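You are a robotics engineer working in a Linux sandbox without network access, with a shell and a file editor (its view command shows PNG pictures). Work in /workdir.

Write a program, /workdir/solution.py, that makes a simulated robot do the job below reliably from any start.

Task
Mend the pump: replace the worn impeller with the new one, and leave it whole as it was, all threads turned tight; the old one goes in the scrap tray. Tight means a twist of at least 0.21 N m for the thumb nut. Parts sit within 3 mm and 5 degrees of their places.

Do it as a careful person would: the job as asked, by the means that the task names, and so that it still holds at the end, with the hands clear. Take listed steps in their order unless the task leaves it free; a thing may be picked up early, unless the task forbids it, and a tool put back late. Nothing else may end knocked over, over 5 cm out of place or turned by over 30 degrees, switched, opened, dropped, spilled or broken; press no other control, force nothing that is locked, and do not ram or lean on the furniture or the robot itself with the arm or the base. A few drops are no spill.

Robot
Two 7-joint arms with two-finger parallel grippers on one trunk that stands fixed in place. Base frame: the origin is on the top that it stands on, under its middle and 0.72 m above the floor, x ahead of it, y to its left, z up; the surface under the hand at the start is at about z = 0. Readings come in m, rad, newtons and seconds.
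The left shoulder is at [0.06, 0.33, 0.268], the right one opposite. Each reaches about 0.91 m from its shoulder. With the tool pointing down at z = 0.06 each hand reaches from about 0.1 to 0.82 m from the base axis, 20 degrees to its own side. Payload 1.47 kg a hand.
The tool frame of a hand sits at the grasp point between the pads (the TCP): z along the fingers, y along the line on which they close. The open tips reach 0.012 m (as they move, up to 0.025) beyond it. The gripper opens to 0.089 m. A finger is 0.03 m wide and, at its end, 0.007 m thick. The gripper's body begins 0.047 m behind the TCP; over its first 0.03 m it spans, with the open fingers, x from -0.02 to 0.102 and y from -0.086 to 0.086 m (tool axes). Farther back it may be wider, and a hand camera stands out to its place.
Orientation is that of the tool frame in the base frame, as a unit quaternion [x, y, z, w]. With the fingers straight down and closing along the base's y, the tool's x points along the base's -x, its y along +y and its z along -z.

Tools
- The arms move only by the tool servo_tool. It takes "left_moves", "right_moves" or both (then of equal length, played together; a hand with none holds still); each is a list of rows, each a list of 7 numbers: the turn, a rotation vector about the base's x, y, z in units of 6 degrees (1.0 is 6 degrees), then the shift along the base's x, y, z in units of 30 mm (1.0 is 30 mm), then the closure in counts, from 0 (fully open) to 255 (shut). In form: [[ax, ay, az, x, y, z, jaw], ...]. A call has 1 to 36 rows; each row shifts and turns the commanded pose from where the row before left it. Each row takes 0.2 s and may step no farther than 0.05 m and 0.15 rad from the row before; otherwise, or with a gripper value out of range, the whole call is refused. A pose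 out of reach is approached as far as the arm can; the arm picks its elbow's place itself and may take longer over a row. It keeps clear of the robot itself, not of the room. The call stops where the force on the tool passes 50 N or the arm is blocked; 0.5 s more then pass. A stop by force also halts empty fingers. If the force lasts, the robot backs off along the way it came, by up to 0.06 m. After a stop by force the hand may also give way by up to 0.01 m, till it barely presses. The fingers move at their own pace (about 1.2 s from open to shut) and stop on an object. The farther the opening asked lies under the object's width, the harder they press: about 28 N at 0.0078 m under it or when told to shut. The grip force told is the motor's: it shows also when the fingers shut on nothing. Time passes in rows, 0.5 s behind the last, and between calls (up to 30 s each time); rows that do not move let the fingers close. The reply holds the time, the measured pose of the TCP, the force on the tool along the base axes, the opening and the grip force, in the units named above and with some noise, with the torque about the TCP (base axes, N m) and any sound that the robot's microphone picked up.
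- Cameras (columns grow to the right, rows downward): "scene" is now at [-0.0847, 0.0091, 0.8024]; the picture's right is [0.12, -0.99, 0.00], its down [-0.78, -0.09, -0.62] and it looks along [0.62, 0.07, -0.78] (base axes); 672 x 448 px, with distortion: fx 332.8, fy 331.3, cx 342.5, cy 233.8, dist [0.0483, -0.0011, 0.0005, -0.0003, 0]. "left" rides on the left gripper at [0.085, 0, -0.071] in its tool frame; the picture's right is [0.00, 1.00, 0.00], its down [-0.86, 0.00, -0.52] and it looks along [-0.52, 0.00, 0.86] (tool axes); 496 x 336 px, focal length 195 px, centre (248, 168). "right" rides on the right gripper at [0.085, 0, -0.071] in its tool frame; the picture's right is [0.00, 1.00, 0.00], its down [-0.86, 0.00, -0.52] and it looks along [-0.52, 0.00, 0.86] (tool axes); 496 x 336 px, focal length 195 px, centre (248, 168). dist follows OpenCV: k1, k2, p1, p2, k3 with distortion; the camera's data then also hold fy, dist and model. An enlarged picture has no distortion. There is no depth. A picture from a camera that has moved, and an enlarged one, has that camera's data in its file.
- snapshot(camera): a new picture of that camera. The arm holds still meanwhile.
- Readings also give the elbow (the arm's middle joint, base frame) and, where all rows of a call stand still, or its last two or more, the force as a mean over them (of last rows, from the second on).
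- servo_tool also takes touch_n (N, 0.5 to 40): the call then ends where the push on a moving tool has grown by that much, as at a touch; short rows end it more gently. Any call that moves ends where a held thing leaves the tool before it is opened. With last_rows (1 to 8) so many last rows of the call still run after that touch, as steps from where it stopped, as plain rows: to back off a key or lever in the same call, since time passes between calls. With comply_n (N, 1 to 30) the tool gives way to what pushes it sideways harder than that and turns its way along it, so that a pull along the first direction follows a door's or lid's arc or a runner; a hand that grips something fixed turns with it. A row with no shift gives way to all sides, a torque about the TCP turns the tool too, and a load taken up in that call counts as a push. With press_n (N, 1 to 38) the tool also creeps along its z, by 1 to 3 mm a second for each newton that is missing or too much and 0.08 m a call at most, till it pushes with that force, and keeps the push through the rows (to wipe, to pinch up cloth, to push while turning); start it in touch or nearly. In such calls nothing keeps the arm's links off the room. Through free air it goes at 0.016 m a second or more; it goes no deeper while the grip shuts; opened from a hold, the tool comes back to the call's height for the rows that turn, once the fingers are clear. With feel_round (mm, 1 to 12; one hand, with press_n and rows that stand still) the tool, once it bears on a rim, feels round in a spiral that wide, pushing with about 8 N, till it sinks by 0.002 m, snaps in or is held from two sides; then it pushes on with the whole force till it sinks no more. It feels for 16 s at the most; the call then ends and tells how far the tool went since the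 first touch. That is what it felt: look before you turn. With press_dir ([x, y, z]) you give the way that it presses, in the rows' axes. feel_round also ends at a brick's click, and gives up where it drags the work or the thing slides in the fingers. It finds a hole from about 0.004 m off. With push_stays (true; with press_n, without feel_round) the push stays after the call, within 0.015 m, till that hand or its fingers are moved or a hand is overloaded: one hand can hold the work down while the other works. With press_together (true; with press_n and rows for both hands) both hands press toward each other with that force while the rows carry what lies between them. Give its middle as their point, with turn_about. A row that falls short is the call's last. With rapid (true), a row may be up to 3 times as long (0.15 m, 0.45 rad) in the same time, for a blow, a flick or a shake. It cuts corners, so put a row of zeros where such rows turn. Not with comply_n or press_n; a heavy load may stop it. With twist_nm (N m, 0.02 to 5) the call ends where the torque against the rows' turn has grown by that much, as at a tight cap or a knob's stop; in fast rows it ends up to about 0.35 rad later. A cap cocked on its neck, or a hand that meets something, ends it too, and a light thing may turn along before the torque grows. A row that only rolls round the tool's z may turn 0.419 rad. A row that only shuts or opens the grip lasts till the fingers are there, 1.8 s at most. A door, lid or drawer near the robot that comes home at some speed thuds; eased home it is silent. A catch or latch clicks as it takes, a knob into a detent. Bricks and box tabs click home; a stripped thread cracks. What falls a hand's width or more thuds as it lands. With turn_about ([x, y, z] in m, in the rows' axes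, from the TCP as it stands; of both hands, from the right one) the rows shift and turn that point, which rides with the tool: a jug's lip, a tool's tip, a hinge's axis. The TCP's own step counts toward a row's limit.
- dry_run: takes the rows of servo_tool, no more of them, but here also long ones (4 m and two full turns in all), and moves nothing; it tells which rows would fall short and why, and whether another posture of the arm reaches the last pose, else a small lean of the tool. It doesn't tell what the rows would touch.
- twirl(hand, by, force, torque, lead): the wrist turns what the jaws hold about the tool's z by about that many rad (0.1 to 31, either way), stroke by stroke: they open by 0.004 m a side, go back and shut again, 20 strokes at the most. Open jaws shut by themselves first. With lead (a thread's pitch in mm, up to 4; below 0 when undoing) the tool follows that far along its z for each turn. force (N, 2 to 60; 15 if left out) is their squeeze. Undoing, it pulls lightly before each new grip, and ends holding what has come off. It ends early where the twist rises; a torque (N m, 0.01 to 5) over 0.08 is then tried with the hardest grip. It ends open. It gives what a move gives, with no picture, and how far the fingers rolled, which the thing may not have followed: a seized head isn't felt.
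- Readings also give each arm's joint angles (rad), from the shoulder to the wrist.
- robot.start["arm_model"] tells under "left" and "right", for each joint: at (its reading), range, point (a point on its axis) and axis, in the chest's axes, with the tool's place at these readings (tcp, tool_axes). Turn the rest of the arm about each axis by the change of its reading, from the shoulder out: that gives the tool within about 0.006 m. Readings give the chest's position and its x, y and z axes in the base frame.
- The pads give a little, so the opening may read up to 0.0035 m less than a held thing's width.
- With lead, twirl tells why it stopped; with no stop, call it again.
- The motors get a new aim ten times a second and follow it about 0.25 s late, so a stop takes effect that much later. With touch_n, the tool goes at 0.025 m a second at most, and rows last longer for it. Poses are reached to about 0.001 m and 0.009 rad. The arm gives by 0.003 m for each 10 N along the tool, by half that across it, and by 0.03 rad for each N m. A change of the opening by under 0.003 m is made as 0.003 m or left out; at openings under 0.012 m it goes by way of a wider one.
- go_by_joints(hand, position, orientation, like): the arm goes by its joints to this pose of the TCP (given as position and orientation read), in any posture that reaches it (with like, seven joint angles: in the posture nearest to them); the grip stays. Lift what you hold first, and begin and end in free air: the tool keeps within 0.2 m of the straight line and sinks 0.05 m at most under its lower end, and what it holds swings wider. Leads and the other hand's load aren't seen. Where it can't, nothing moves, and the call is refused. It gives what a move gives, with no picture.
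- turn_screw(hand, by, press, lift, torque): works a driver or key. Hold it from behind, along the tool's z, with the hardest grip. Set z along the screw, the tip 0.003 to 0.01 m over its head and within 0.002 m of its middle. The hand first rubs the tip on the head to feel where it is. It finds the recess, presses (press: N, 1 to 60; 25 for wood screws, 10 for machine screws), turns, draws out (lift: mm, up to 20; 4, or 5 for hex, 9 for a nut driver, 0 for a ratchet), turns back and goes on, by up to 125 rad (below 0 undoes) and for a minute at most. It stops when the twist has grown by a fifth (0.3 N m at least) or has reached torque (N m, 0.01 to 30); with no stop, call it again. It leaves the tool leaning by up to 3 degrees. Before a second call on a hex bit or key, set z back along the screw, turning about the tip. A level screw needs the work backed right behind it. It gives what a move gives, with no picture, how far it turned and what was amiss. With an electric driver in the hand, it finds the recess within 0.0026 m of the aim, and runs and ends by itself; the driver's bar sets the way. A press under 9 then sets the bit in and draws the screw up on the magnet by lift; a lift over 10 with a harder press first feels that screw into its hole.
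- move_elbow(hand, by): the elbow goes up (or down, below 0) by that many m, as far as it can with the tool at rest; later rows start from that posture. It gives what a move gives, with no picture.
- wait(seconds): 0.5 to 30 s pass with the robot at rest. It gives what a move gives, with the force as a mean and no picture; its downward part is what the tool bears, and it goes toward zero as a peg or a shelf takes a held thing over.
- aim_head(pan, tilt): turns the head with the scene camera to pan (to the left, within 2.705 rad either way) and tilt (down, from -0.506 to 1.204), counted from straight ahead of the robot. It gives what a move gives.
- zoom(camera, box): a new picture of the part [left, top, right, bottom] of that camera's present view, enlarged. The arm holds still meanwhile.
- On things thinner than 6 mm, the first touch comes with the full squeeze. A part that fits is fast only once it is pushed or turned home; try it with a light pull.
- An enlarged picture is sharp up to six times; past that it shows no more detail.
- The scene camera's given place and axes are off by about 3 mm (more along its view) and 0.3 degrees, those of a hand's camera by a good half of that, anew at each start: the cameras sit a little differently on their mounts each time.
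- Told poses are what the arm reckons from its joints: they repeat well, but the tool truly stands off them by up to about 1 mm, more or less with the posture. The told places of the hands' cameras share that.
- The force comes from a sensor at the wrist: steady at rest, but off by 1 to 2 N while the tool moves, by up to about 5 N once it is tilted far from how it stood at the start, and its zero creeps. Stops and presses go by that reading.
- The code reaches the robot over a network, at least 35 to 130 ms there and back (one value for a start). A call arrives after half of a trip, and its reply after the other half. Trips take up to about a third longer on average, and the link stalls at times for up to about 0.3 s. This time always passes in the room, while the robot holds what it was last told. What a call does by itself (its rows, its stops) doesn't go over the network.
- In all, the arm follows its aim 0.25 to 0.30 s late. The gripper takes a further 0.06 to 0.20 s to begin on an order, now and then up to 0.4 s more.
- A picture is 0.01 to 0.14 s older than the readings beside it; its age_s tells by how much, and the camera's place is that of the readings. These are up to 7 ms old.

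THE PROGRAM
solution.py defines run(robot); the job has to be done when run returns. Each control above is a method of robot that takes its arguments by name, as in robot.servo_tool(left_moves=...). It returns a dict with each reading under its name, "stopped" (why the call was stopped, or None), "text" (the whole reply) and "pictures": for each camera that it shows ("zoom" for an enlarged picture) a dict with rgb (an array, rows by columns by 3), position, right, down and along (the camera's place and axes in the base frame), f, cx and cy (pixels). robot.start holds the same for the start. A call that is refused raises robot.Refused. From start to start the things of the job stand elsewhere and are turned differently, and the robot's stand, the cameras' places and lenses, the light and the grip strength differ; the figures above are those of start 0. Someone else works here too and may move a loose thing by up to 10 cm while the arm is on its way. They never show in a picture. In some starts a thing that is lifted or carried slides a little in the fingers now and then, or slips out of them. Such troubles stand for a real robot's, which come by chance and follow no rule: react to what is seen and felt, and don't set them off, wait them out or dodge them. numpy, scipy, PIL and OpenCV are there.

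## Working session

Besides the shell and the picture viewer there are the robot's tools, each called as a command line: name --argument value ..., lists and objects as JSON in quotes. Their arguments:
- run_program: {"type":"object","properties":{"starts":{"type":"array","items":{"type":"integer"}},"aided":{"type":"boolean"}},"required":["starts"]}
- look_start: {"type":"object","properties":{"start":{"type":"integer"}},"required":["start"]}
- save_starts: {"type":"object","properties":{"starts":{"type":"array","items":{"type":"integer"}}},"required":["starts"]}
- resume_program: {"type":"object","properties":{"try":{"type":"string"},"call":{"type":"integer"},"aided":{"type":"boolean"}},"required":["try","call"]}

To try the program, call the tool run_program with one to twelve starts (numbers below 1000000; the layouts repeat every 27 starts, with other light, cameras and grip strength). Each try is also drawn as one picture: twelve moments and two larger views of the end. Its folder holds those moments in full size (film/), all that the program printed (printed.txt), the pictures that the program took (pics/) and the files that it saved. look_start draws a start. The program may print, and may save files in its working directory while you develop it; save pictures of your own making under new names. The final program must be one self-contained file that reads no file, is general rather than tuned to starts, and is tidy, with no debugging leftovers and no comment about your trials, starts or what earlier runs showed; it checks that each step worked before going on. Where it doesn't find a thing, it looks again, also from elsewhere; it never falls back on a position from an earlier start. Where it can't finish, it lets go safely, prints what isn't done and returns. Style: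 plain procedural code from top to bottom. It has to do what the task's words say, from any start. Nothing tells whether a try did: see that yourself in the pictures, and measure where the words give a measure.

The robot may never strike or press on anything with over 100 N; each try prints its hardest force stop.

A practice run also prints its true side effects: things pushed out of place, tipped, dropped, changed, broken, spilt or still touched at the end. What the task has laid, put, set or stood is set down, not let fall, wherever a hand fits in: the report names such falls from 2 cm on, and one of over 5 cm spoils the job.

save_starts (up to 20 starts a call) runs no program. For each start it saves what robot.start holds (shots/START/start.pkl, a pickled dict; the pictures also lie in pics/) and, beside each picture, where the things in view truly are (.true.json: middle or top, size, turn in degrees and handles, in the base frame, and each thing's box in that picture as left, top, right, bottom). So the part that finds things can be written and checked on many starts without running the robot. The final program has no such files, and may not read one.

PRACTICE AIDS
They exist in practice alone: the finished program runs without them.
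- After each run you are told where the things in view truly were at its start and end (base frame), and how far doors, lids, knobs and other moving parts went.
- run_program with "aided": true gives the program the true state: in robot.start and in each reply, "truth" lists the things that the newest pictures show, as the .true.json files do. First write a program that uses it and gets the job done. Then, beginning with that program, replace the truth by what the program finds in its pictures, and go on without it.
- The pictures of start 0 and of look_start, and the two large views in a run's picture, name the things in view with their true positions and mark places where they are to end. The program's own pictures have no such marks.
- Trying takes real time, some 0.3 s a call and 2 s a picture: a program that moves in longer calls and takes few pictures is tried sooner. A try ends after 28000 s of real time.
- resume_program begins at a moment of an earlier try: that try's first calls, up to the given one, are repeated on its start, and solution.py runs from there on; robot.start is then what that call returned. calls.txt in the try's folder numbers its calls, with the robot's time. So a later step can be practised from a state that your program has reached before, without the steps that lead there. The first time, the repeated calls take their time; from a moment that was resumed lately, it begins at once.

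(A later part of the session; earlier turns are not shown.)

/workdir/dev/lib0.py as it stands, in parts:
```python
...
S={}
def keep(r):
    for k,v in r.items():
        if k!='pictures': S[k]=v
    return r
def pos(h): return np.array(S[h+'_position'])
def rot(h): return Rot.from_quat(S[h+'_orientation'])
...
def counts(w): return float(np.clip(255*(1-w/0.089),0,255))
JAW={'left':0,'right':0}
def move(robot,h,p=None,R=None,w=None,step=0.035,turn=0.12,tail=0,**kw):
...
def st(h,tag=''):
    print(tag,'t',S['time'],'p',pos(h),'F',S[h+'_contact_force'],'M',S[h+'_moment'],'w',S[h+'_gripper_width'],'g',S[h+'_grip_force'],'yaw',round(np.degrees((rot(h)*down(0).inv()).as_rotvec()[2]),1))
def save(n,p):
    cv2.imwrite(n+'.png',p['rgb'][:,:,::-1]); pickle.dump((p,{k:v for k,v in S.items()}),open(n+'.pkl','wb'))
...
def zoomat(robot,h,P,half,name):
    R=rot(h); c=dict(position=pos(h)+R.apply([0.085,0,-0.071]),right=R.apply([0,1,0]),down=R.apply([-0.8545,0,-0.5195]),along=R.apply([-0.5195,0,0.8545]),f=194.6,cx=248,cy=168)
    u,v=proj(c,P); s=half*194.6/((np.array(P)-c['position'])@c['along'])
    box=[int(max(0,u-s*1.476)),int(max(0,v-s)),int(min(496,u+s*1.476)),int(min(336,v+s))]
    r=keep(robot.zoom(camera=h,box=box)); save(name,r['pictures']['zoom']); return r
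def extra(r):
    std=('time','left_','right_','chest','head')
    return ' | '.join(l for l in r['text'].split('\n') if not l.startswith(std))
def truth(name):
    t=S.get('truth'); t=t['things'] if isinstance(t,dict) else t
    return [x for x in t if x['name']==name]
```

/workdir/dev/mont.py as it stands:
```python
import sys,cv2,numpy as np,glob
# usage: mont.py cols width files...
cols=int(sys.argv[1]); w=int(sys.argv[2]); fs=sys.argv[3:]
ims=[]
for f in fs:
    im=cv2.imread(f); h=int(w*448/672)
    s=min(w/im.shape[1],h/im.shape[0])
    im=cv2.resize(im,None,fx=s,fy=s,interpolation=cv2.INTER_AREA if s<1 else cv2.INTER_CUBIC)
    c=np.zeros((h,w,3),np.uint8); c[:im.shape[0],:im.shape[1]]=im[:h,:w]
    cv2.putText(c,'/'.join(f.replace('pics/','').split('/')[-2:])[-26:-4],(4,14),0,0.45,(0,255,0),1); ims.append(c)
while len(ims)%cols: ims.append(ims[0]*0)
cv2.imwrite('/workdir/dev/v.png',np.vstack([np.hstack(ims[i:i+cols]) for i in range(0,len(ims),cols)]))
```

View /workdir/dev/v.png

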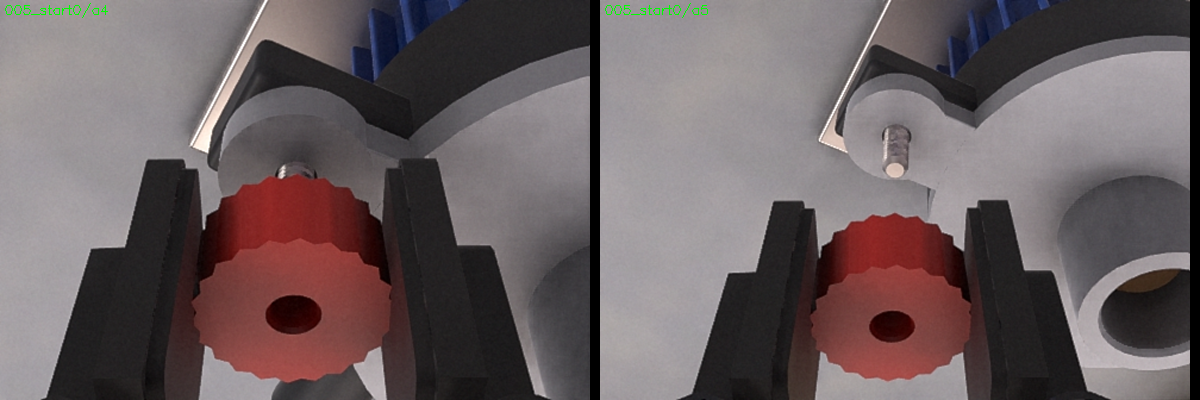

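```bash
cd /workdir; cat >> dev/lib0.py <<'E'
def rows(robot,h,rr,**kw):
    return keep(robot.servo_tool(**{h+'_moves':[[float(x) for x in q] for q in rr]},**kw))
def roll(robot,h,a,rate=0.41,**kw):
    n=int(np.ceil(abs(a)/rate)); z=rot(h).apply([0,0,1])
    return rows(robot,h,[list(z*a/n/np.radians(6))+[0,0,0,JAW[h]]]*n,**kw)
def jaw(robot,h,w):
    JAW[h]=counts(w); return rows(robot,h,[[0]*6+[JAW[h]]])
def J(h): return np.array(S[h+'_joint angles'])
E
cat > dev/e1.py <<'E'
import time
def run(robot):
    keep(robot.start); h='left'; JAW[h]=counts(0.02)
    N=np.array([0.382,0.06,0.089]); print(J(h))
    a=(2.9-J(h)[6]); r=roll(robot,h,-a); st(h,'wind'); print(J(h),extra(r))
    r=move(robot,h,[0.3824,0.060,0.105],step=0.003,touch_n=4); st(h,'down'); print(extra(r))
    r=rows(robot,h,[[0]*6+[JAW[h]]]*3); st(h,'rest')
    zoomat(robot,h,N,0.03,'a0'); print(truth('thumb nut')[-1])
    for i in range(6):
        r=roll(robot,h,5.6,twist_nm=0.15); st(h,'roll'); print(J(h),extra(r))
        if r['stopped']: break
        jaw(robot,h,0.036); r=roll(robot,h,-5.6); r=jaw(robot,h,0.02); st(h,'regrip')
        if i==0: zoomat(robot,h,N,0.03,'a1'); print(truth('thumb nut')[-1])
    zoomat(robot,h,N,0.03,'a2'); print(truth('thumb nut')[-1])
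E
cat dev/lib0.py dev/e1.py > solution.py
```

```text
(no output)
```

resume_program --try "005_start0" --call 20 --aided true

```text
start 0: the program ran to its end; ended at 305 s after 30 calls; force stops 0; side effects: tp nut1 is still touched; picture: runs/006_start0/film.png
truly, at the start (base frame, m): new impeller middle [0.669, 0.108, 0.02], turned -52.0 degrees; pump cover middle [0.45, 0.06, 0.09], turned 180.0 degrees; thumb nut middle [0.518, 0.06, 0.089], turned 180.0 degrees; thumb nut middle [0.382, 0.06, 0.089], turned 180.0 degrees; worn impeller middle [0.45, 0.06, 0.072], turned 180.0 degrees; scrap top [0.67, -0.06, 0.004], turned 180.0 degrees; leaflet middle [0.646, -0.262, 0.133], turned 180.0 degrees
truly, at the end (base frame, m): new impeller middle [0.669, 0.108, 0.02], turned -52.0 degrees; pump cover middle [0.45, 0.06, 0.09], turned 180.0 degrees; thumb nut middle [0.518, 0.06, 0.089], turned 180.0 degrees; thumb nut middle [0.382, 0.06, 0.09], turned -171.0 degrees; worn impeller middle [0.45, 0.06, 0.072], turned 180.0 degrees; scrap top [0.67, -0.06, 0.004], turned 180.0 degrees; scrap tray middle [0.67, -0.06, 0.018], turned 180.0 degrees; leaflet middle [0.646, -0.262, 0.133], turned 180.0 degrees
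he tool got
rest t 243.8 p [0.3823 0.06   0.1119] F [-0.4, -0.9, 0.4] M [0.12, -0.05, 0.03] w 0.028 g 27.6 yaw -50.2
{'name': 'thumb nut', 'centre': [0.382, 0.06, 0.095], 'size': [0.028, 0.028, 0.018], 'yaw': -46.0, 'tilt': 0, 'foot_top_z': [0.086, 0.104]}
roll t 247.4 p [0.3823 0.0599 0.1115] F [0.3, -2.0, -3.1] M [0.36, -0.06, 0.04] w 0.028 g 28.0 yaw -10.9
[ 0.368  0.014  0.321  2.395  0.024  0.73  -2.662] left joints allow a turn about the tool's z of: [0.349, -5.585]
regrip t 253.9 p [0.3824 0.0598 0.112 ] F [-0.2, -0.6, 0.4] M [0.08, -0.04, -0.01] w 0.0272 g 21.7 yaw -50.2
{'name': 'thumb nut', 'centre': [0.382, 0.06, 0.094], 'size': [0.028, 0.028, 0.018], 'yaw': -5.0, 'tilt': 0, 'foot_top_z': [0.085, 0.103]}
roll t 257.4 p [0.3826 0.0598 0.1109] F [1.1, -2.3, 0.5] M [0.32, -0.05, 0.01] w 0.0269 g 21.4 yaw -11.1
[ 0.349  0.016  0.342  2.393  0.017  0.73  -2.66 ] left joints allow a turn about the tool's z of: [0.349, -5.585]
regrip t 263.8 p [0.3824 0.06   0.1123] F [-0.7, -0.8, 0.3] M [0.07, -0.08, 0.02] w 0.028 g 21.8 yaw -50.2
roll t 268.0 p [0.3826 0.0598 0.1107] F [1.5, -1.4, -2.5] M [0.13, 0.0, -0.02] w 0.0275 g 21.3 yaw -11.2
[ 0.344  0.016  0.347  2.395  0.021  0.726 -2.663] left joints allow a turn about the tool's z of: [0.349, -5.585]
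regrip t 275.4 p [0.3822 0.0602 0.1127] F [-0.4, -0.4, 0.3] M [0.04, -0.02, 0.01] w 0.028 g 27.4 yaw -50.1
roll t 278.9 p [0.3822 0.06   0.1115] F [0.3, -1.4, 0.0] M [0.21, -0.16, 0.04] w 0.028 g 27.2 yaw -11.1
[ 0.339  0.012  0.353  2.398  0.017  0.726 -2.66 ] left joints allow a turn about the tool's z of: [0.349, -5.585]
regrip t 285.0 p [0.3823 0.0598 0.1123] F [-0.3, -0.6, 0.3] M [0.13, -0.06, -0.03] w 0.0275 g 24.7 yaw -50.3
roll t 288.4 p [0.3821 0.0596 0.1116] F [0.5, -1.2, 0.3] M [0.3, -0.03, 0.05] w 0.0272 g 23.7 yaw -11.1
[ 0.33   0.012  0.365  2.396  0.01   0.728 -2.649] left joints allow a turn about the tool's z of: [0.349, -5.585]
regrip t 294.8 p [0.3827 0.06   0.1123] F [-0.7, -0.6, 0.6] M [0.07, -0.07, 0.02] w 0.0275 g 21.8 yaw -50.1
roll t 298.3 p [0.3827 0.0602 0.1117] F [0.8, -1.6, 0.4] M [0.03, -0.02, 0.03] w 0.0275 g 21.6 yaw -11.0
[ 0.323  0.009  0.368  2.403  0.017  0.717 -2.655] left joints allow a turn about the tool's z of: [0.349, -5.585]
regrip t 305.3 p [0.3821 0.0602 0.112 ] F [-0.6, -0.6, 0.7] M [0.08, -0.08, 0.0] w 0.028 g 27.7 yaw -50.1
{'name': 'thumb nut', 'centre': [0.382, 0.06, 0.09], 'size': [0.028, 0.028, 0.018], 'yaw': -171.0, 'tilt': 0, 'foot_top_z': [0.081, 0.099]}
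```

```bash
cd /workdir; head -8 runs/006_start0/printed.txt; ls -la --time-style=full-iso runs/006_start0/{solution.py,a0.png,a2.png,film}|head -5; tail -2 runs/006_start0/calls.txt; cat > dev/e1.py <<'E'
def run(robot):
    keep(robot.start); h='left'; JAW[h]=counts(0.02)
    N=np.array([0.382,0.06,0.089]); print(J(h))
    r=roll(robot,h,5.6,twist_nm=0.15); st(h,'roll'); print(J(h),extra(r))
    r=rows(robot,h,[[0]*6+[JAW[h]]]*3); st(h,'rest')
    jaw(robot,h,0.036); r=roll(robot,h,-3); r=rows(robot,h,[[0]*6+[JAW[h]]]*3);st(h,'free'); r=jaw(robot,h,0.02); st(h,'regrip')
    for i in range(14):
        z=rot(h).apply([0,0,1])
        r=rows(robot,h,[list(z*0.08/np.radians(6))+[0,0,0,JAW[h]]]+[[0]*6+[JAW[h]]]*3); print(J(h)[6],S['left_moment'],S['left_contact_force'],extra(r)[50:])
    zoomat(robot,h,N,0.03,'a2'); print(truth('thumb nut')[-1])
E
cat dev/lib0.py dev/e1.py > solution.py
```

```text
[ 0.433 -0.061  0.248  2.353  0.063  0.843  2.66 ]
wind t 239.2 p [0.3823 0.0604 0.1482] F [-0.2, -0.3, 0.3] M [0.05, -0.04, -0.01] w 0.028 g 28.1 yaw -50.6
[ 0.424 -0.059  0.26   2.353  0.056  0.845  2.906] left joints allow a turn about the tool's z of: [5.934, -0.175]
STOP stopped in row 14 (left hand): the force on the tool changed by as much as was asked; the commanded pose now lies on the row's line, as far along as the tool got
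down t 242.6 p [0.3824 0.06   0.1119] F [-0.5, -0.8, 0.6] M [0.1, -0.06, 0.02] w 0.028 g 27.9 yaw -50.2
left joints allow a turn about the tool's z of: [5.934, 0.0] | stopped in row 14 (left hand): the force on the tool changed by as much as was asked; the commanded pose now lies on the row's line, as far along as the tool got
rest t 243.8 p [0.3823 0.06   0.1119] F [-0.4, -0.9, 0.4] M [0.12, -0.05, 0.03] w 0.028 g 27.6 yaw -50.2
{'name': 'thumb nut', 'centre': [0.382, 0.06, 0.095], 'size': [0.028, 0.028, 0.018], 'yaw': -46.0, 'tilt': 0, 'foot_top_z': [0.086, 0.104]}
-rw-r--r-- 1 agent agent 221421 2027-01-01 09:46:01.344560098 +0000 runs/006_start0/a0.png
-rw-r--r-- 1 agent agent 225643 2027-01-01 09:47:06.688562854 +0000 runs/006_start0/a2.png
-rw-r--r-- 1 agent agent   3521 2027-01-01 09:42:09.102791306 +0000 runs/006_start0/solution.py

runs/006_start0/film:
49 305.3 s servo_tool
50 305.4 s zoom
```

resume_program --try "006_start0" --call 50 --aided true

```text
start 0: the program ran to its end; ended at 337 s after 21 calls; force stops 0; side effects: tp nut1 is still touched; picture: runs/007_start0/film.png
truly, at the start (base frame, m): new impeller middle [0.669, 0.108, 0.02], turned -52.0 degrees; pump cover middle [0.45, 0.06, 0.09], turned 180.0 degrees; thumb nut middle [0.518, 0.06, 0.089], turned 180.0 degrees; thumb nut middle [0.382, 0.06, 0.089], turned 180.0 degrees; worn impeller middle [0.45, 0.06, 0.072], turned 180.0 degrees; scrap top [0.67, -0.06, 0.004], turned 180.0 degrees; leaflet middle [0.646, -0.262, 0.133], turned 180.0 degrees
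truly, at the end (base frame, m): new impeller middle [0.669, 0.108, 0.02], turned -52.0 degrees; pump cover middle [0.45, 0.06, 0.09], turned 180.0 degrees; thumb nut middle [0.518, 0.06, 0.089], turned 180.0 degrees; thumb nut middle [0.382, 0.06, 0.089], turned -66.0 degrees; worn impeller middle [0.45, 0.06, 0.072], turned 180.0 degrees; scrap top [0.67, -0.06, 0.004], turned 180.0 degrees; scrap tray middle [0.67, -0.06, 0.018], turned 180.0 degrees; leaflet middle [0.646, -0.262, 0.133], turned 180.0 degrees
[0.349 0.007 0.342 2.403 0.019 0.717 2.946]
roll t 308.7 p [0.3822 0.0604 0.1117] F [-1.5, 1.0, 0.9] M [0.11, -0.2, -0.01] w 0.0272 g 25.9 yaw 73.9
[ 0.333  0.009  0.356  2.402  0.023  0.719 -1.18 ] left joints allow a turn about the tool's z of: [1.745, -4.189] | stopped in row 12 (left hand): the torque grew by the amount asked; the commanded pose is now the measured one
rest t 309.9 p [0.3822 0.0604 0.1117] F [-0.9, 1.5, 0.6] M [-0.01, -0.26, 0.01] w 0.0272 g 25.5 yaw 74.1
free t 314.5 p [0.3824 0.0597 0.1109] F [-0.4, 0.2, 0.2] M [-0.03, -0.06, 0.0] w 0.0365 g 0.0 yaw -114.0
regrip t 316.5 p [0.3821 0.0599 0.1109] F [-0.2, 0.3, 0.6] M [-0.01, -0.01, 0.0] w 0.0275 g 22.4 yaw -114.0
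1.735 [-0.09, -0.13, 0.04] [0.6, -0.7, 0.5] .712, -1.222]
1.662 [-0.1, -0.14, 0.04] [0.5, -0.6, 0.2] .712, -1.396]
1.585 [0.11, 0.03, 0.11] [-0.9, 0.5, 1.5] .538, -1.396]
1.506 [0.2, 0.14, 0.08] [-1.0, 0.4, 2.1] .538, -1.571]
1.424 [0.04, -0.13, 0.19] [-0.4, -0.6, 0.1] .363, -1.571]
1.351 [0.15, 0.07, 0.17] [1.3, -1.3, 0.4] .363, -1.571]
1.255 [0.09, 0.05, 0.21] [-2.8, -0.6, 0.6] .189, -1.745]
1.189 [0.07, 0.07, 0.16] [0.3, -0.3, 0.2] .189, -1.745]
1.1 [0.07, 0.04, 0.14] [-0.7, -0.1, 0.1] .014, -1.92]
1.009 [0.06, -0.02, 0.01] [-0.8, -1.4, 0.0] .014, -1.92]
0.944 [0.17, 0.0, 0.21] [1.5, -0.5, 0.2] .84, -2.094]
0.864 [0.12, 0.0, 0.14] [3.4, -1.2, 0.4] .84, -2.094]
0.789 [-0.01, -0.06, 0.18] [2.5, -1.3, 0.2] .84, -2.269]
0.696 [0.07, -0.02, 0.29] [-0.2, -0.1, 0.2] .665, -2.269]
{'name': 'thumb nut', 'centre': [0.382, 0.06, 0.089], 'size': [0.028, 0.028, 0.018], 'yaw': -66.0, 'tilt': 0, 'foot_top_z': [0.08, 0.098]}
```

```bash
cd /workdir; cat > dev/e1.py <<'E'
def run(robot):
    keep(robot.start); h='left'; JAW[h]=counts(0.02)
    N=np.array([0.382,0.06,0.089]); print(J(h))
    def tr():
        zoomat(robot,h,N,0.03,'a2'); print(truth('thumb nut')[-1])
    for tq in (0.25,0.35,0.6):
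        r=keep(robot.twirl(hand=h,by=7,force=30,lead=1.0,torque=tq)); st(h,'tw'); print(extra(r)); tr()
    r=roll(robot,h,J(h)[6]-2.9); jaw(robot,h,0.0); st(h,'grip')
    for i in range(10):
        z=rot(h).apply([0,0,1])
        r=rows(robot,h,[list(z*0.04/np.radians(6))+[0,0,0,JAW[h]]]); a=S['left_moment']
        keep(robot.wait(seconds=0.5)); print(J(h)[6],a,S['left_moment'],S['left_contact_force'],S['left_grip_force'],S['left_gripper_width'])
    tr()
E
cat dev/lib0.py dev/e1.py > solution.py
```

```text
(no output)
```

resume_program --try "006_start0" --call 50 --aided true

```text
start 0: the program ran to its end; ended at 390 s after 29 calls; force stops 0; side effects: tp nut1 is still touched; picture: runs/008_start0/film.png
truly, at the start (base frame, m): new impeller middle [0.669, 0.108, 0.02], turned -52.0 degrees; pump cover middle [0.45, 0.06, 0.09], turned 180.0 degrees; thumb nut middle [0.518, 0.06, 0.089], turned 180.0 degrees; thumb nut middle [0.382, 0.06, 0.089], turned 180.0 degrees; worn impeller middle [0.45, 0.06, 0.072], turned 180.0 degrees; scrap top [0.67, -0.06, 0.004], turned 180.0 degrees; leaflet middle [0.646, -0.262, 0.133], turned 180.0 degrees
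truly, at the end (base frame, m): new impeller middle [0.669, 0.108, 0.02], turned -52.0 degrees; pump cover middle [0.45, 0.06, 0.09], turned 180.0 degrees; thumb nut middle [0.518, 0.06, 0.089], turned 180.0 degrees; thumb nut middle [0.382, 0.06, 0.089], turned 29.0 degrees; scrap top [0.67, -0.06, 0.004], turned 180.0 degrees; scrap tray middle [0.67, -0.06, 0.018], turned 180.0 degrees; leaflet middle [0.646, -0.262, 0.133], turned 180.0 degrees
[0.349 0.007 0.342 2.403 0.019 0.717 2.946]
tw t 322.9 p [0.3825 0.0593 0.111 ] F [-0.3, -0.1, 0.2] M [0.02, -0.05, 0.01] w 0.0424 g 0.0 yaw 103.8
fingers rolled: 4.084 | strokes: 3 | stopped: the twist at the wrist rose to the torque asked for
{'name': 'thumb nut', 'centre': [0.382, 0.06, 0.089], 'size': [0.028, 0.028, 0.018], 'yaw': -62.0, 'tilt': 0, 'foot_top_z': [0.08, 0.098]}
tw t 336.0 p [0.3824 0.0595 0.1109] F [-0.3, -0.1, 0.1] M [0.02, -0.05, 0.0] w 0.0413 g 0.1 yaw 91.3
fingers rolled: 0.157 | strokes: 2 | stopped: the twist at the wrist rose to the torque asked for
{'name': 'thumb nut', 'centre': [0.382, 0.06, 0.089], 'size': [0.028, 0.028, 0.018], 'yaw': -72.0, 'tilt': 0, 'foot_top_z': [0.08, 0.098]}
tw t 368.2 p [0.383  0.0594 0.1107] F [-0.3, 0.2, 0.3] M [-0.02, -0.05, 0.01] w 0.0408 g 0.0 yaw 50.9
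fingers rolled: 6.999 | strokes: 4
{'name': 'thumb nut', 'centre': [0.382, 0.06, 0.089], 'size': [0.028, 0.028, 0.018], 'yaw': -74.0, 'tilt': 0, 'foot_top_z': [0.08, 0.098]}
grip t 371.9 p [0.3818 0.0603 0.1105] F [-3.0, 2.7, 1.6] M [0.07, -0.22, -0.01] w 0.0272 g 26.1 yaw -51.9
2.875 [0.26, -0.12, 0.01] [0.19, -0.12, 0.01] [-2.7, 2.6, 2.2] 25.6 0.0272
2.831 [-0.03, -0.01, 0.02] [-0.01, -0.04, -0.02] [-2.8, 2.9, 2.2] 26.1 0.0272
2.782 [0.29, -0.11, 0.03] [0.18, -0.08, 0.01] [-2.7, 2.2, 1.7] 26.2 0.0272
2.745 [-0.04, 0.1, 0.01] [-0.04, 0.12, -0.03] [-2.4, 3.0, 2.4] 26.4 0.0272
2.705 [-0.04, -0.03, 0.01] [-0.02, -0.02, -0.02] [-2.7, 2.7, 2.1] 26.0 0.0272
2.665 [-0.07, 0.09, 0.04] [-0.01, 0.06, -0.01] [-2.6, 2.5, 2.4] 26.1 0.0272
2.621 [0.15, -0.06, 0.03] [0.12, -0.09, 0.01] [-3.1, 2.7, 2.3] 26.0 0.0272
2.585 [-0.03, 0.08, 0.01] [0.0, 0.05, -0.01] [-0.9, 2.8, 1.2] 25.9 0.0272
2.543 [0.25, -0.22, 0.02] [0.15, -0.22, 0.03] [-2.9, 2.3, 0.1] 25.7 0.0272
2.496 [0.01, -0.04, 0.01] [0.0, 0.05, -0.01] [-0.1, 2.6, 0.7] 26.2 0.0272
{'name': 'thumb nut', 'centre': [0.382, 0.06, 0.089], 'size': [0.028, 0.028, 0.018], 'yaw': 29.0, 'tilt': 0, 'foot_top_z': [0.08, 0.098]}
```

```bash
cd /workdir; cat >> dev/lib0.py <<'E'
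SH={'left':np.array([0.06,0.33]),'right':np.array([0.06,-0.33])}
def att(heading,lean=0.0):
    return Rot.from_euler('z',heading)*Rot.from_euler('y',-lean)*Rot.from_quat([1,0,0,0])
def wrap(a): return (a+np.pi)%(2*np.pi)-np.pi
def azim(h,p): d=np.array(p)[:2]-SH[h]; return np.arctan2(d[1],d[0])
def spin_now(h): return J(h)[6]*(1 if h=='left' else -1)
def head_now(h):
    y=rot(h).apply([0,1,0]); return np.arctan2(y[0],-y[1])
def lean_now(h):
    z=rot(h).apply([0,0,1]); a=head_now(h); return np.arctan2(z[0]*np.cos(a)+z[1]*np.sin(a),-z[2])
def go(robot,h,p,heading=None,lean=0.0,w=None,step=0.04,**kw):
    p=np.array(p,float); p0=pos(h); h0=head_now(h); l0=lean_now(h)
    if heading is None: heading=h0
    if w is not None: JAW[h]=counts(w)
    s0=spin_now(h)+wrap(h0-azim(h,p0)-spin_now(h)); s1=wrap(heading-azim(h,p))
    dh=s1-s0+wrap(azim(h,p)-azim(h,p0))
    n=max(1,int(np.ceil(max(np.linalg.norm(p-p0)/step,np.hypot(dh,lean-l0)/0.14))))
    rr=[];P,R=p0,rot(h)
    for i in range(1,n+1):
        t=i/n; P1=p0+(p-p0)*t; R1=att(h0+dh*t,l0+(lean-l0)*t)
        rr.append(list((R1*R.inv()).as_rotvec()/np.radians(6))+list((P1-P)/0.03)+[JAW[h]]); P,R=P1,R1
    while rr:
        r=rows(robot,h,rr[:36],**kw); rr=rr[36:]
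        if r['stopped']: print('STOP',r['stopped'][:80]); break
    return r
def undo(robot,h,N):
    go(robot,h,N+[0,0,0.08],azim(h,N)-2.8,w=0.045); go(robot,h,N+[0,0,0.018],step=0.02); go(robot,h,N+[0,0,0.018])
    sg=1
    for i in range(12):
        jaw(robot,h,0.0); roll(robot,h,-5.6)
        f0=np.array(rows(robot,h,[[0]*6+[255]]*2)[h+'_contact_force'])
        f1=np.array(rows(robot,h,[[0,0,0,0,0,0.002/0.03,255]]+[[0]*6+[255]]*2)[h+'_contact_force']); st(h,'pull %s'%(f0,))
        if i>3 and f1[2]>-2.5: break
        JAW[h]=counts(0.037)
        rows(robot,h,[[0]*6+[JAW[h]],[0,0,0,0,0,-0.0012/0.03,JAW[h]]]); roll(robot,h,5.6)
def snap(robot,h,name): save(name,keep(robot.snapshot(camera=h))['pictures'][h])
E
cat > dev/e1.py <<'E'
def run(robot):
    keep(robot.start); h='left'
    move(robot,'right',[0.2,-0.4,0.4])
    for w in (0.088,0.06,0.04,0.028,0.018):
        go(robot,h,[0.30,0.16,0.035],azim(h,[0.3,0.16]),w=w); jaw(robot,h,w)
        go(robot,h,[0.30,0.16,0.0],step=0.002,touch_n=3); keep(robot.wait(seconds=0.5)); st(h,'tip')
    go(robot,h,[0.30,0.16,0.2])
    for N,T in ((np.array([0.382,0.06,0.089]),np.array([0.30,0.16,0.0])),(np.array([0.518,0.06,0.089]),np.array([0.30,0.08,0.0]))):
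        undo(robot,h,N)
        go(robot,h,pos(h)+[0,0,0.04],step=0.008); zoomat(robot,h,N+[0,0,0.03],0.04,'n%d'%(N[0]*100)); print(truth('thumb nut'))
        go(robot,h,[T[0],T[1],0.16],azim(h,T)); go(robot,h,T+[0,0,0.04]); go(robot,h,T+[0,0,0.02],step=0.002,touch_n=3); st(h,'set')
        jaw(robot,h,0.045); go(robot,h,T+[0,0,0.07]);  zoomat(robot,h,T+[0,0,0.01],0.04,'t%d'%(N[0]*100)); go(robot,h,T+[0,0,0.2])
    C=np.array([0.45,0.06,0.108])
    go(robot,h,C+[0,0,0.09],0.0,w=0.07); zoomat(robot,h,C-[0,0,0.02],0.09,'c0')
    go(robot,h,C+[0,0,0.003],0.0,step=0.02);go(robot,h,C+[0,0,0.003],0.0); jaw(robot,h,0); st(h,'cover'); snap(robot,h,'c1')
    go(robot,h,C+[0,0,0.04],0.0,step=0.004,touch_n=15); st(h,'lift'); snap(robot,h,'c2'); zoomat(robot,h,C+[0.068,0,0.005],0.04,'c3'); print(truth('pump cover'))
    T=np.array([0.47,0.22,0])
    go(robot,h,[T[0],T[1],0.15],0); go(robot,h,T+[0,0,0.055]); go(robot,h,T+[0,0,0.03],step=0.002,touch_n=3); st(h,'set')
    jaw(robot,h,0.06); go(robot,h,T+[0,0,0.13]);  zoomat(robot,h,T+[0,0,0.01],0.09,'c4'); go(robot,h,T+[0,0,0.2])
    C=np.array([0.45,0.06,0.092])
    go(robot,h,C+[0,0,0.09],0.0,w=0.05); zoomat(robot,h,C-[0,0,0.02],0.08,'w0')
    go(robot,h,C+[0,0,0.008],0.0,step=0.02);go(robot,h,C+[0,0,0.008],0.0); jaw(robot,h,0); st(h,'worn'); snap(robot,h,'w1')
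    go(robot,h,C+[0,0,0.06],0.0,step=0.004,touch_n=15); st(h,'lift'); zoomat(robot,h,C+[0,0,0.02],0.06,'w2'); print(truth('worn impeller'))
    T=np.array([0.67,-0.06,0])
    go(robot,h,[T[0],T[1],0.15],azim(h,T)); snap(robot,h,'w3'); go(robot,h,T+[0,0,0.07]); go(robot,h,T+[0,0,0.04],step=0.002,touch_n=3); st(h,'set')
    jaw(robot,h,0.05); go(robot,h,T+[0,0,0.13]);  zoomat(robot,h,T+[0,0,0.01],0.09,'w4'); go(robot,h,T+[0,0,0.2])
    go(robot,h,C+[0,0,0.08],0.0,w=0.08); zoomat(robot,h,C-[0,0,0.02],0.08,'s0');  zoomat(robot,h,C-[0,0,0.02],0.025,'s1')
    go(robot,h,C+[0,0,0.03],-1.57); zoomat(robot,h,C-[0,0,0.02],0.025,'s2')
    go(robot,h,C+[0,0,0.08],-1.57)
    T=np.array([0.669,0.108,0.04])
    go(robot,h,T+[0,0,0.13],azim(h,T));go(robot,h,T+[0,0,0.06],azim(h,T)); zoomat(robot,h,T-[0,0,0.02],0.05,'i0')
E
cat dev/lib0.py dev/e1.py > solution.py
```

```text
(no output)
```

run_program --starts '[0]' --aided true

```text
start 0: the program ran to its end; ended at 229 s after 144 calls; force stops 11, the hardest at 108 N; side effects: none; picture: runs/009_start0/film.png
truly, at the start (base frame, m): new impeller middle [0.669, 0.108, 0.02], turned -52.0 degrees; pump cover middle [0.45, 0.06, 0.09], turned 180.0 degrees; thumb nut middle [0.518, 0.06, 0.089], turned 180.0 degrees; thumb nut middle [0.382, 0.06, 0.089], turned 180.0 degrees; worn impeller middle [0.45, 0.06, 0.072], turned 180.0 degrees; scrap top [0.67, -0.06, 0.004], turned 180.0 degrees; leaflet middle [0.646, -0.262, 0.133], turned 180.0 degrees
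truly, at the end (base frame, m): new impeller middle [0.669, 0.108, 0.02], turned -52.0 degrees; pump cover middle [0.45, 0.059, 0.09], turned 180.0 degrees; thumb nut middle [0.518, 0.06, 0.093], turned 164.0 degrees; thumb nut middle [0.382, 0.06, 0.094], turned 39.0 degrees; worn impeller middle [0.45, 0.06, 0.072], turned 180.0 degrees; scrap top [0.67, -0.06, 0.004], turned 180.0 degrees; scrap tray middle [0.67, -0.06, 0.018], turned 180.0 degrees; leaflet middle [0.646, -0.262, 0.133], turned 180.0 degrees
STOP stopped in row 5 (left hand): the force on the tool passed its limit at 64 N (th
[{'name': 'thumb nut', 'centre': [0.518, 0.06, 0.093], 'size': [0.028, 0.028, 0.018], 'yaw': -12.0, 'tilt': 0, 'foot_top_z': [0.084, 0.102]}, {'name': 'thumb nut', 'centre': [0.382, 0.06, 0.094], 'size': [0.028, 0.028, 0.018], 'yaw': 35.0, 'tilt': 0, 'foot_top_z': [0.085, 0.103]}]
STOP stopped in row 4 (left hand): the force on the tool passed its limit at 65 N (th
STOP stopped in row 3 (left hand): the force on the tool passed its limit at 108 N (t
STOP stopped in row 1 (left hand): the force on the tool changed by as much as was as
set t 182.2 p [0.4913 0.0699 0.1049] F [0.4, 0.0, -0.2] M [0.0, 0.07, 0.0] w 0.0 g 23.0 yaw -61.9
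STOP stopped in row 5 (left hand): the force on the tool passed its limit at 52 N (th
cover t 195.1 p [0.4506 0.0598 0.1116] F [-0.5, 0.2, 0.4] M [0.02, -0.02, 0.0] w 0.0381 g 28.0 yaw -179.8
STOP stopped in row 5 (left hand): the force on the tool changed by as much as was as
lift t 196.7 p [0.45   0.0603 0.1158] F [0.2, -0.8, -1.2] M [0.09, 0.02, 0.02] w 0.0381 g 28.0 yaw -179.8
[{'name': 'pump cover', 'centre': [0.45, 0.061, 0.094], 'size': [0.162, 0.106, 0.036], 'yaw': 180.0, 'tilt': 0, 'foot_top_z': [0.076, 0.112]}]
STOP stopped in row 3 (left hand): the force on the tool passed its limit at 58 N (th
STOP stopped in row 3 (left hand): the force on the tool passed its limit at 70 N (th
STOP stopped in row 2 (left hand): the force on the tool changed by as much as was as
set t 199.9 p [0.4491 0.0626 0.1224] F [-1.2, -1.9, -1.4] M [0.0, -0.07, 0.11] w 0.0376 g 27.3 yaw 175.0
worn t 210.2 p [0.4513 0.0603 0.1043] F [-5.0, 2.5, 18.7] M [0.2, 0.03, 0.16] w 0.0381 g 28.4 yaw 180.0
STOP stopped in row 4 (left hand): the force on the tool changed by as much as was as
lift t 211.7 p [0.451  0.0603 0.1044] F [1.8, -0.5, 0.1] M [-0.1, -0.07, 0.06] w 0.0381 g 27.7 yaw -180.0
[{'name': 'worn impeller', 'centre': [0.45, 0.06, 0.072], 'size': [0.072, 0.072, 0.04], 'yaw': 180.0, 'tilt': 0, 'foot_top_z': [0.052, 0.092]}]
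STOP stopped in row 3 (left hand): the force on the tool passed its limit at 71 N (th
STOP stopped in row 2 (left hand): the force on the tool passed its limit at 70 N (th
STOP stopped in row 2 (left hand): the force on the tool changed by as much as was as
set t 214.7 p [0.4611 0.0581 0.1051] F [-2.6, 0.7, 1.1] M [0.0, -0.2, 0.02] w 0.0381 g 27.9 yaw 176.5
STOP stopped in row 4 (left hand): the force on the tool passed its limit at 58 N (th
```

```bash
cd /workdir; grep -E "^(tip|pull)" runs/009_start0/printed.txt | cut -c1-150; sed -n 18,75p runs/009_start0/calls.txt | tr '\n' ';'
```

```text
tip t 12.3 p [0.2997 0.1595 0.0125] F [-0.4, 0.3, -0.1] M [-0.04, -0.05, 0.0] w 0.0883 g 0.0 yaw 144.8
tip t 18.0 p [0.3    0.1602 0.0216] F [0.2, -0.1, 0.5] M [-0.01, 0.0, -0.01] w 0.0595 g 0.1 yaw 144.8
tip t 23.2 p [0.3003 0.1605 0.0243] F [0.0, 0.3, 0.4] M [-0.07, 0.01, 0.0] w 0.0397 g 0.0 yaw 144.3
tip t 28.4 p [0.3002 0.1595 0.0253] F [-0.6, 0.3, 0.0] M [-0.03, -0.11, 0.0] w 0.0275 g 0.2 yaw 144.8
tip t 33.6 p [0.3    0.1604 0.0256] F [-0.5, 0.5, 0.5] M [-0.07, -0.06, 0.01] w 0.0176 g 0.0 yaw 144.8
pull [-1.   3.3  0.9] t 49.4 p [0.3817 0.0602 0.1075] F [2.2, 1.3, -5.3] M [0.02, -0.14, 0.03] w 0.0272 g 27.6 yaw -59.1
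pull [0.  2.5 3.3] t 61.8 p [0.3818 0.0604 0.1091] F [0.3, 2.5, -2.1] M [-0.06, -0.07, -0.01] w 0.0272 g 28.0 yaw -59.5
pull [-0.7  2.8  1.7] t 73.6 p [0.3819 0.0603 0.1093] F [1.4, 2.0, -4.0] M [0.02, -0.08, -0.03] w 0.028 g 28.1 yaw -59.3
pull [ 2.5  0.2 -0.2] t 85.9 p [0.3821 0.06   0.1103] F [0.4, -0.6, -2.0] M [0.06, -0.24, 0.02] w 0.0275 g 28.2 yaw -59.3
pull [0.6 3.5 2.2] t 97.7 p [0.3819 0.06   0.1113] F [0.3, 2.6, -1.6] M [0.06, -0.32, -0.01] w 0.0272 g 27.9 yaw -59.5
pull [-0.8  0.2 -0.1] t 130.1 p [0.5179 0.0598 0.1068] F [1.0, -0.8, -5.0] M [0.13, -0.17, -0.01] w 0.0272 g 27.1 yaw -50.3
pull [-0.6  0.4  2.5] t 142.4 p [0.5179 0.0601 0.1082] F [0.6, -0.5, -2.4] M [-0.03, -0.06, 0.0] w 0.028 g 27.7 yaw -50.2
pull [-1.2 -0.3  2.8] t 154.1 p [0.5178 0.0597 0.109 ] F [0.1, -0.5, -2.3] M [-0.01, -0.14, 0.03] w 0.0275 g 27.7 yaw -50.2
pull [-1.4 -0.3  2.6] t 166.0 p [0.518  0.0598 0.1099] F [0.5, -0.9, -2.4] M [0.04, -0.06, 0.02] w 0.0272 g 28.3 yaw -50.2
pull [-1.   0.1  3. ] t 177.8 p [0.518  0.0601 0.1104] F [1.1, -0.1, -2.3] M [-0.2, 0.13, 0.0] w 0.0275 g 28.3 yaw -50.4
18 29.8 s servo_tool;19 30.6 s servo_tool;20 32.6 s servo_tool;21 33.6 s wait;22 35.2 s servo_tool;23 40.0 s servo_tool;24 41.5 s servo_tool;25 42.2 s servo_tool;26 43.7 s servo_tool;27 47.2 s servo_tool;28 48.2 s servo_tool;29 49.4 s servo_tool;30 51.2 s servo_tool;31 54.6 s servo_tool;32 56.0 s servo_tool;33 59.6 s servo_tool;34 60.6 s servo_tool;35 61.8 s servo_tool;36 63.2 s servo_tool;37 66.6 s servo_tool;38 68.0 s servo_tool;39 71.4 s servo_tool;40 72.4 s servo_tool;41 73.6 s servo_tool;42 75.5 s servo_tool;43 78.9 s servo_tool;44 80.3 s servo_tool;45 83.7 s servo_tool;46 84.7 s servo_tool;47 85.9 s servo_tool;48 87.3 s servo_tool;49 90.7 s servo_tool;50 92.1 s servo_tool;51 95.5 s servo_tool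;52 96.5 s servo_tool;53 97.7 s servo_tool;54 99.0 s servo_tool;55 99.1 s zoom;56 100.4 s servo_tool;57 101.5 s servo_tool;58 106.5 s servo_tool;59 108.1 s servo_tool;60 109.9 s servo_tool;61 109.9 s zoom;62 111.3 s servo_tool;63 120.0 s servo_tool;64 120.9 s servo_tool;65 122.3 s servo_tool;66 123.1 s servo_tool;67 124.5 s servo_tool;68 127.9 s servo_tool;69 128.9 s servo_tool;70 130.1 s servo_tool;71 131.9 s servo_tool;72 135.3 s servo_tool;73 136.7 s servo_tool;74 140.2 s servo_tool;75 141.2 s servo_tool;
```

```bash
cd /workdir; python3 - <<'E'
s=open('dev/lib0.py').read()
a=s.index('def undo'); b=s.index('def snap')
s=s[:a]+'''def undo(robot,h,N):
    go(robot,h,N+[0,0,0.08],azim(h,N)-2.8,w=0.045); go(robot,h,N+[0,0,0.018],step=0.02); go(robot,h,N+[0,0,0.018])
    jaw(robot,h,0.0)
    for i in range(12):
        z=rot(h).apply([0,0,1]); k=0.4/np.radians(6); o=counts(0.037)
        rows(robot,h,[list(-z*k)+[0,0,0,255]]*14)
        r=go(robot,h,pos(h)+[0,0,0.008],step=0.004,touch_n=8); st(h,'pull')
        if not r['stopped']: return
        JAW[h]=255
        d=(np.array([N[0],N[1],N[2]+0.018+0.00089*(i+1)])-pos(h))/0.03
        rows(robot,h,[[0]*6+[o],[0,0,0,*d,o]]+[list(z*k)+[0,0,0,o]]*14+[[0]*6+[255]])
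    raise Exception('not off')
'''+s[b:]
s=s.replace("if r['stopped']: print('STOP',r['stopped'][:80]); break","""if r['stopped']:
            if 'as was asked' not in r['stopped']: raise Exception(r['stopped'])
            break""")
open('dev/lib0.py','w').write(s)
s=open('dev/e1.py').read()
a=s.index('    for w in'); b=s.index("    for N,T")
s=s[:a]+s[b:]
s=s.replace("go(robot,h,C+[0,0,0.04],0.0,step=0.004,touch_n=15);","assert not go(robot,h,C+[0,0,0.04],0.0,step=0.004,touch_n=25)['stopped'];").replace("go(robot,h,C+[0,0,0.06],0.0,step=0.004,touch_n=15);","assert not go(robot,h,C+[0,0,0.06],0.0,step=0.004,touch_n=35)['stopped'];")
open('dev/e1.py','w').write(s)
E
cat dev/lib0.py dev/e1.py > solution.py
```

```text
(no output)
```

run_program --starts '[0]' --aided true

```text
start 0: the program ran to its end; ended at 232 s after 109 calls; force stops 0; side effects: none; picture: runs/010_start0/film.png
truly, at the start (base frame, m): new impeller middle [0.669, 0.108, 0.02], turned -52.0 degrees; pump cover middle [0.45, 0.06, 0.09], turned 180.0 degrees; thumb nut middle [0.518, 0.06, 0.089], turned 180.0 degrees; thumb nut middle [0.382, 0.06, 0.089], turned 180.0 degrees; worn impeller middle [0.45, 0.06, 0.072], turned 180.0 degrees; scrap top [0.67, -0.06, 0.004], turned 180.0 degrees; leaflet middle [0.646, -0.262, 0.133], turned 180.0 degrees
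truly, at the end (base frame, m): new impeller middle [0.669, 0.108, 0.02], turned -52.0 degrees; pump cover middle [0.47, 0.22, 0.018], turned -180.0 degrees; thumb nut middle [0.299, 0.081, 0.009], turned 92.0 degrees; thumb nut middle [0.3, 0.16, 0.009], turned 111.0 degrees; worn impeller middle [0.661, -0.021, 0.039], turned 169.0 degrees; scrap top [0.67, -0.06, 0.004], turned 180.0 degrees; scrap tray middle [0.67, -0.06, 0.018], turned 180.0 degrees; leaflet middle [0.646, -0.262, 0.133], turned 180.0 degrees
.2, -0.4] M [0.02, -0.09, 0.0] w 0.0275 g 27.8 yaw -59.3
[{'name': 'thumb nut', 'centre': [0.518, 0.06, 0.089], 'size': [0.028, 0.028, 0.018], 'yaw': 180.0, 'tilt': 0, 'foot_top_z': [0.08, 0.098]}, {'name': 'thumb nut', 'centre': [0.382, 0.06, 0.143], 'size': [0.028, 0.028, 0.018], 'yaw': -93.0, 'tilt': 0, 'foot_top_z': [0.134, 0.152]}]
set t 82.5 p [0.3002 0.1596 0.0265] F [-0.8, -0.1, 0.1] M [0.02, -0.12, 0.0] w 0.0275 g 27.6 yaw 144.8
pull t 99.0 p [0.5183 0.0596 0.1081] F [-0.2, -1.2, 0.3] M [-0.08, -0.07, 0.02] w 0.0272 g 27.6 yaw -49.5
pull t 108.8 p [0.5181 0.0598 0.1085] F [0.8, -3.9, 0.1] M [0.0, 0.01, -0.01] w 0.028 g 27.9 yaw -49.3
pull t 119.2 p [0.5179 0.0602 0.1093] F [-0.7, -1.9, 0.4] M [-0.05, -0.12, 0.03] w 0.0275 g 27.8 yaw -49.7
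pull t 129.0 p [0.5183 0.0596 0.1103] F [0.2, -3.8, -0.1] M [-0.18, -0.1, 0.03] w 0.0269 g 28.2 yaw -49.8
pull t 139.9 p [0.5177 0.0602 0.1114] F [-0.2, -1.7, 0.5] M [-0.02, -0.09, 0.02] w 0.0275 g 28.1 yaw -49.7
pull t 149.9 p [0.5179 0.0599 0.1124] F [-0.1, -3.6, 0.6] M [-0.01, -0.07, -0.01] w 0.028 g 27.4 yaw -49.3
pull t 160.9 p [0.5182 0.0615 0.1198] F [-0.9, -2.6, 0.3] M [-0.05, 0.02, 0.01] w 0.0272 g 27.8 yaw -49.8
[{'name': 'thumb nut', 'centre': [0.519, 0.061, 0.143], 'size': [0.028, 0.028, 0.018], 'yaw': -92.0, 'tilt': 0, 'foot_top_z': [0.134, 0.152]}, {'name': 'thumb nut', 'centre': [0.3, 0.16, 0.009], 'size': [0.028, 0.028, 0.018], 'yaw': 111.0, 'tilt': 0, 'foot_top_z': [0.0, 0.018]}]
set t 171.3 p [0.2997 0.08   0.0271] F [-0.3, -0.2, 0.4] M [0.06, -0.05, 0.0] w 0.0272 g 28.0 yaw 133.7
cover t 181.2 p [0.4505 0.0601 0.1115] F [-0.5, -0.3, 0.2] M [0.03, -0.17, -0.03] w 0.0381 g 28.0 yaw 179.7
lift t 183.9 p [0.4502 0.0605 0.1477] F [-0.1, -0.4, -1.6] M [0.06, -0.02, 0.01] w 0.0381 g 27.9 yaw -179.7
[{'name': 'pump cover', 'centre': [0.45, 0.061, 0.126], 'size': [0.162, 0.106, 0.036], 'yaw': -180.0, 'tilt': 0, 'foot_top_z': [0.108, 0.145]}]
set t 189.6 p [0.4709 0.2196 0.0393] F [-0.5, -0.1, 0.5] M [0.07, -0.01, 0.02] w 0.0381 g 28.0 yaw 179.9
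worn t 198.7 p [0.4504 0.0598 0.1005] F [-0.6, -0.9, 0.4] M [-0.04, -0.11, -0.01] w 0.0221 g 28.1 yaw 179.9
lift t 202.0 p [0.4507 0.06   0.1526] F [-0.6, -0.3, -0.7] M [0.06, -0.09, 0.02] w 0.0221 g 28.2 yaw 180.0
[{'name': 'worn impeller', 'centre': [0.45, 0.06, 0.124], 'size': [0.072, 0.072, 0.04], 'yaw': -180.0, 'tilt': 0, 'foot_top_z': [0.104, 0.145]}]
set t 219.1 p [ 0.6585 -0.0116  0.0839] F [-0.3, -0.2, 0.9] M [0.09, -0.06, 0.0] w 0.0216 g 28.1 yaw 161.5
```

```bash
cd /workdir; R=runs/010_start0; python3 dev/mont.py 4 480 $R/c?.png $R/w?.png $R/s?.png $R/i0.png $R/t38.png $R/n51.png
```

```text
(no output)
```

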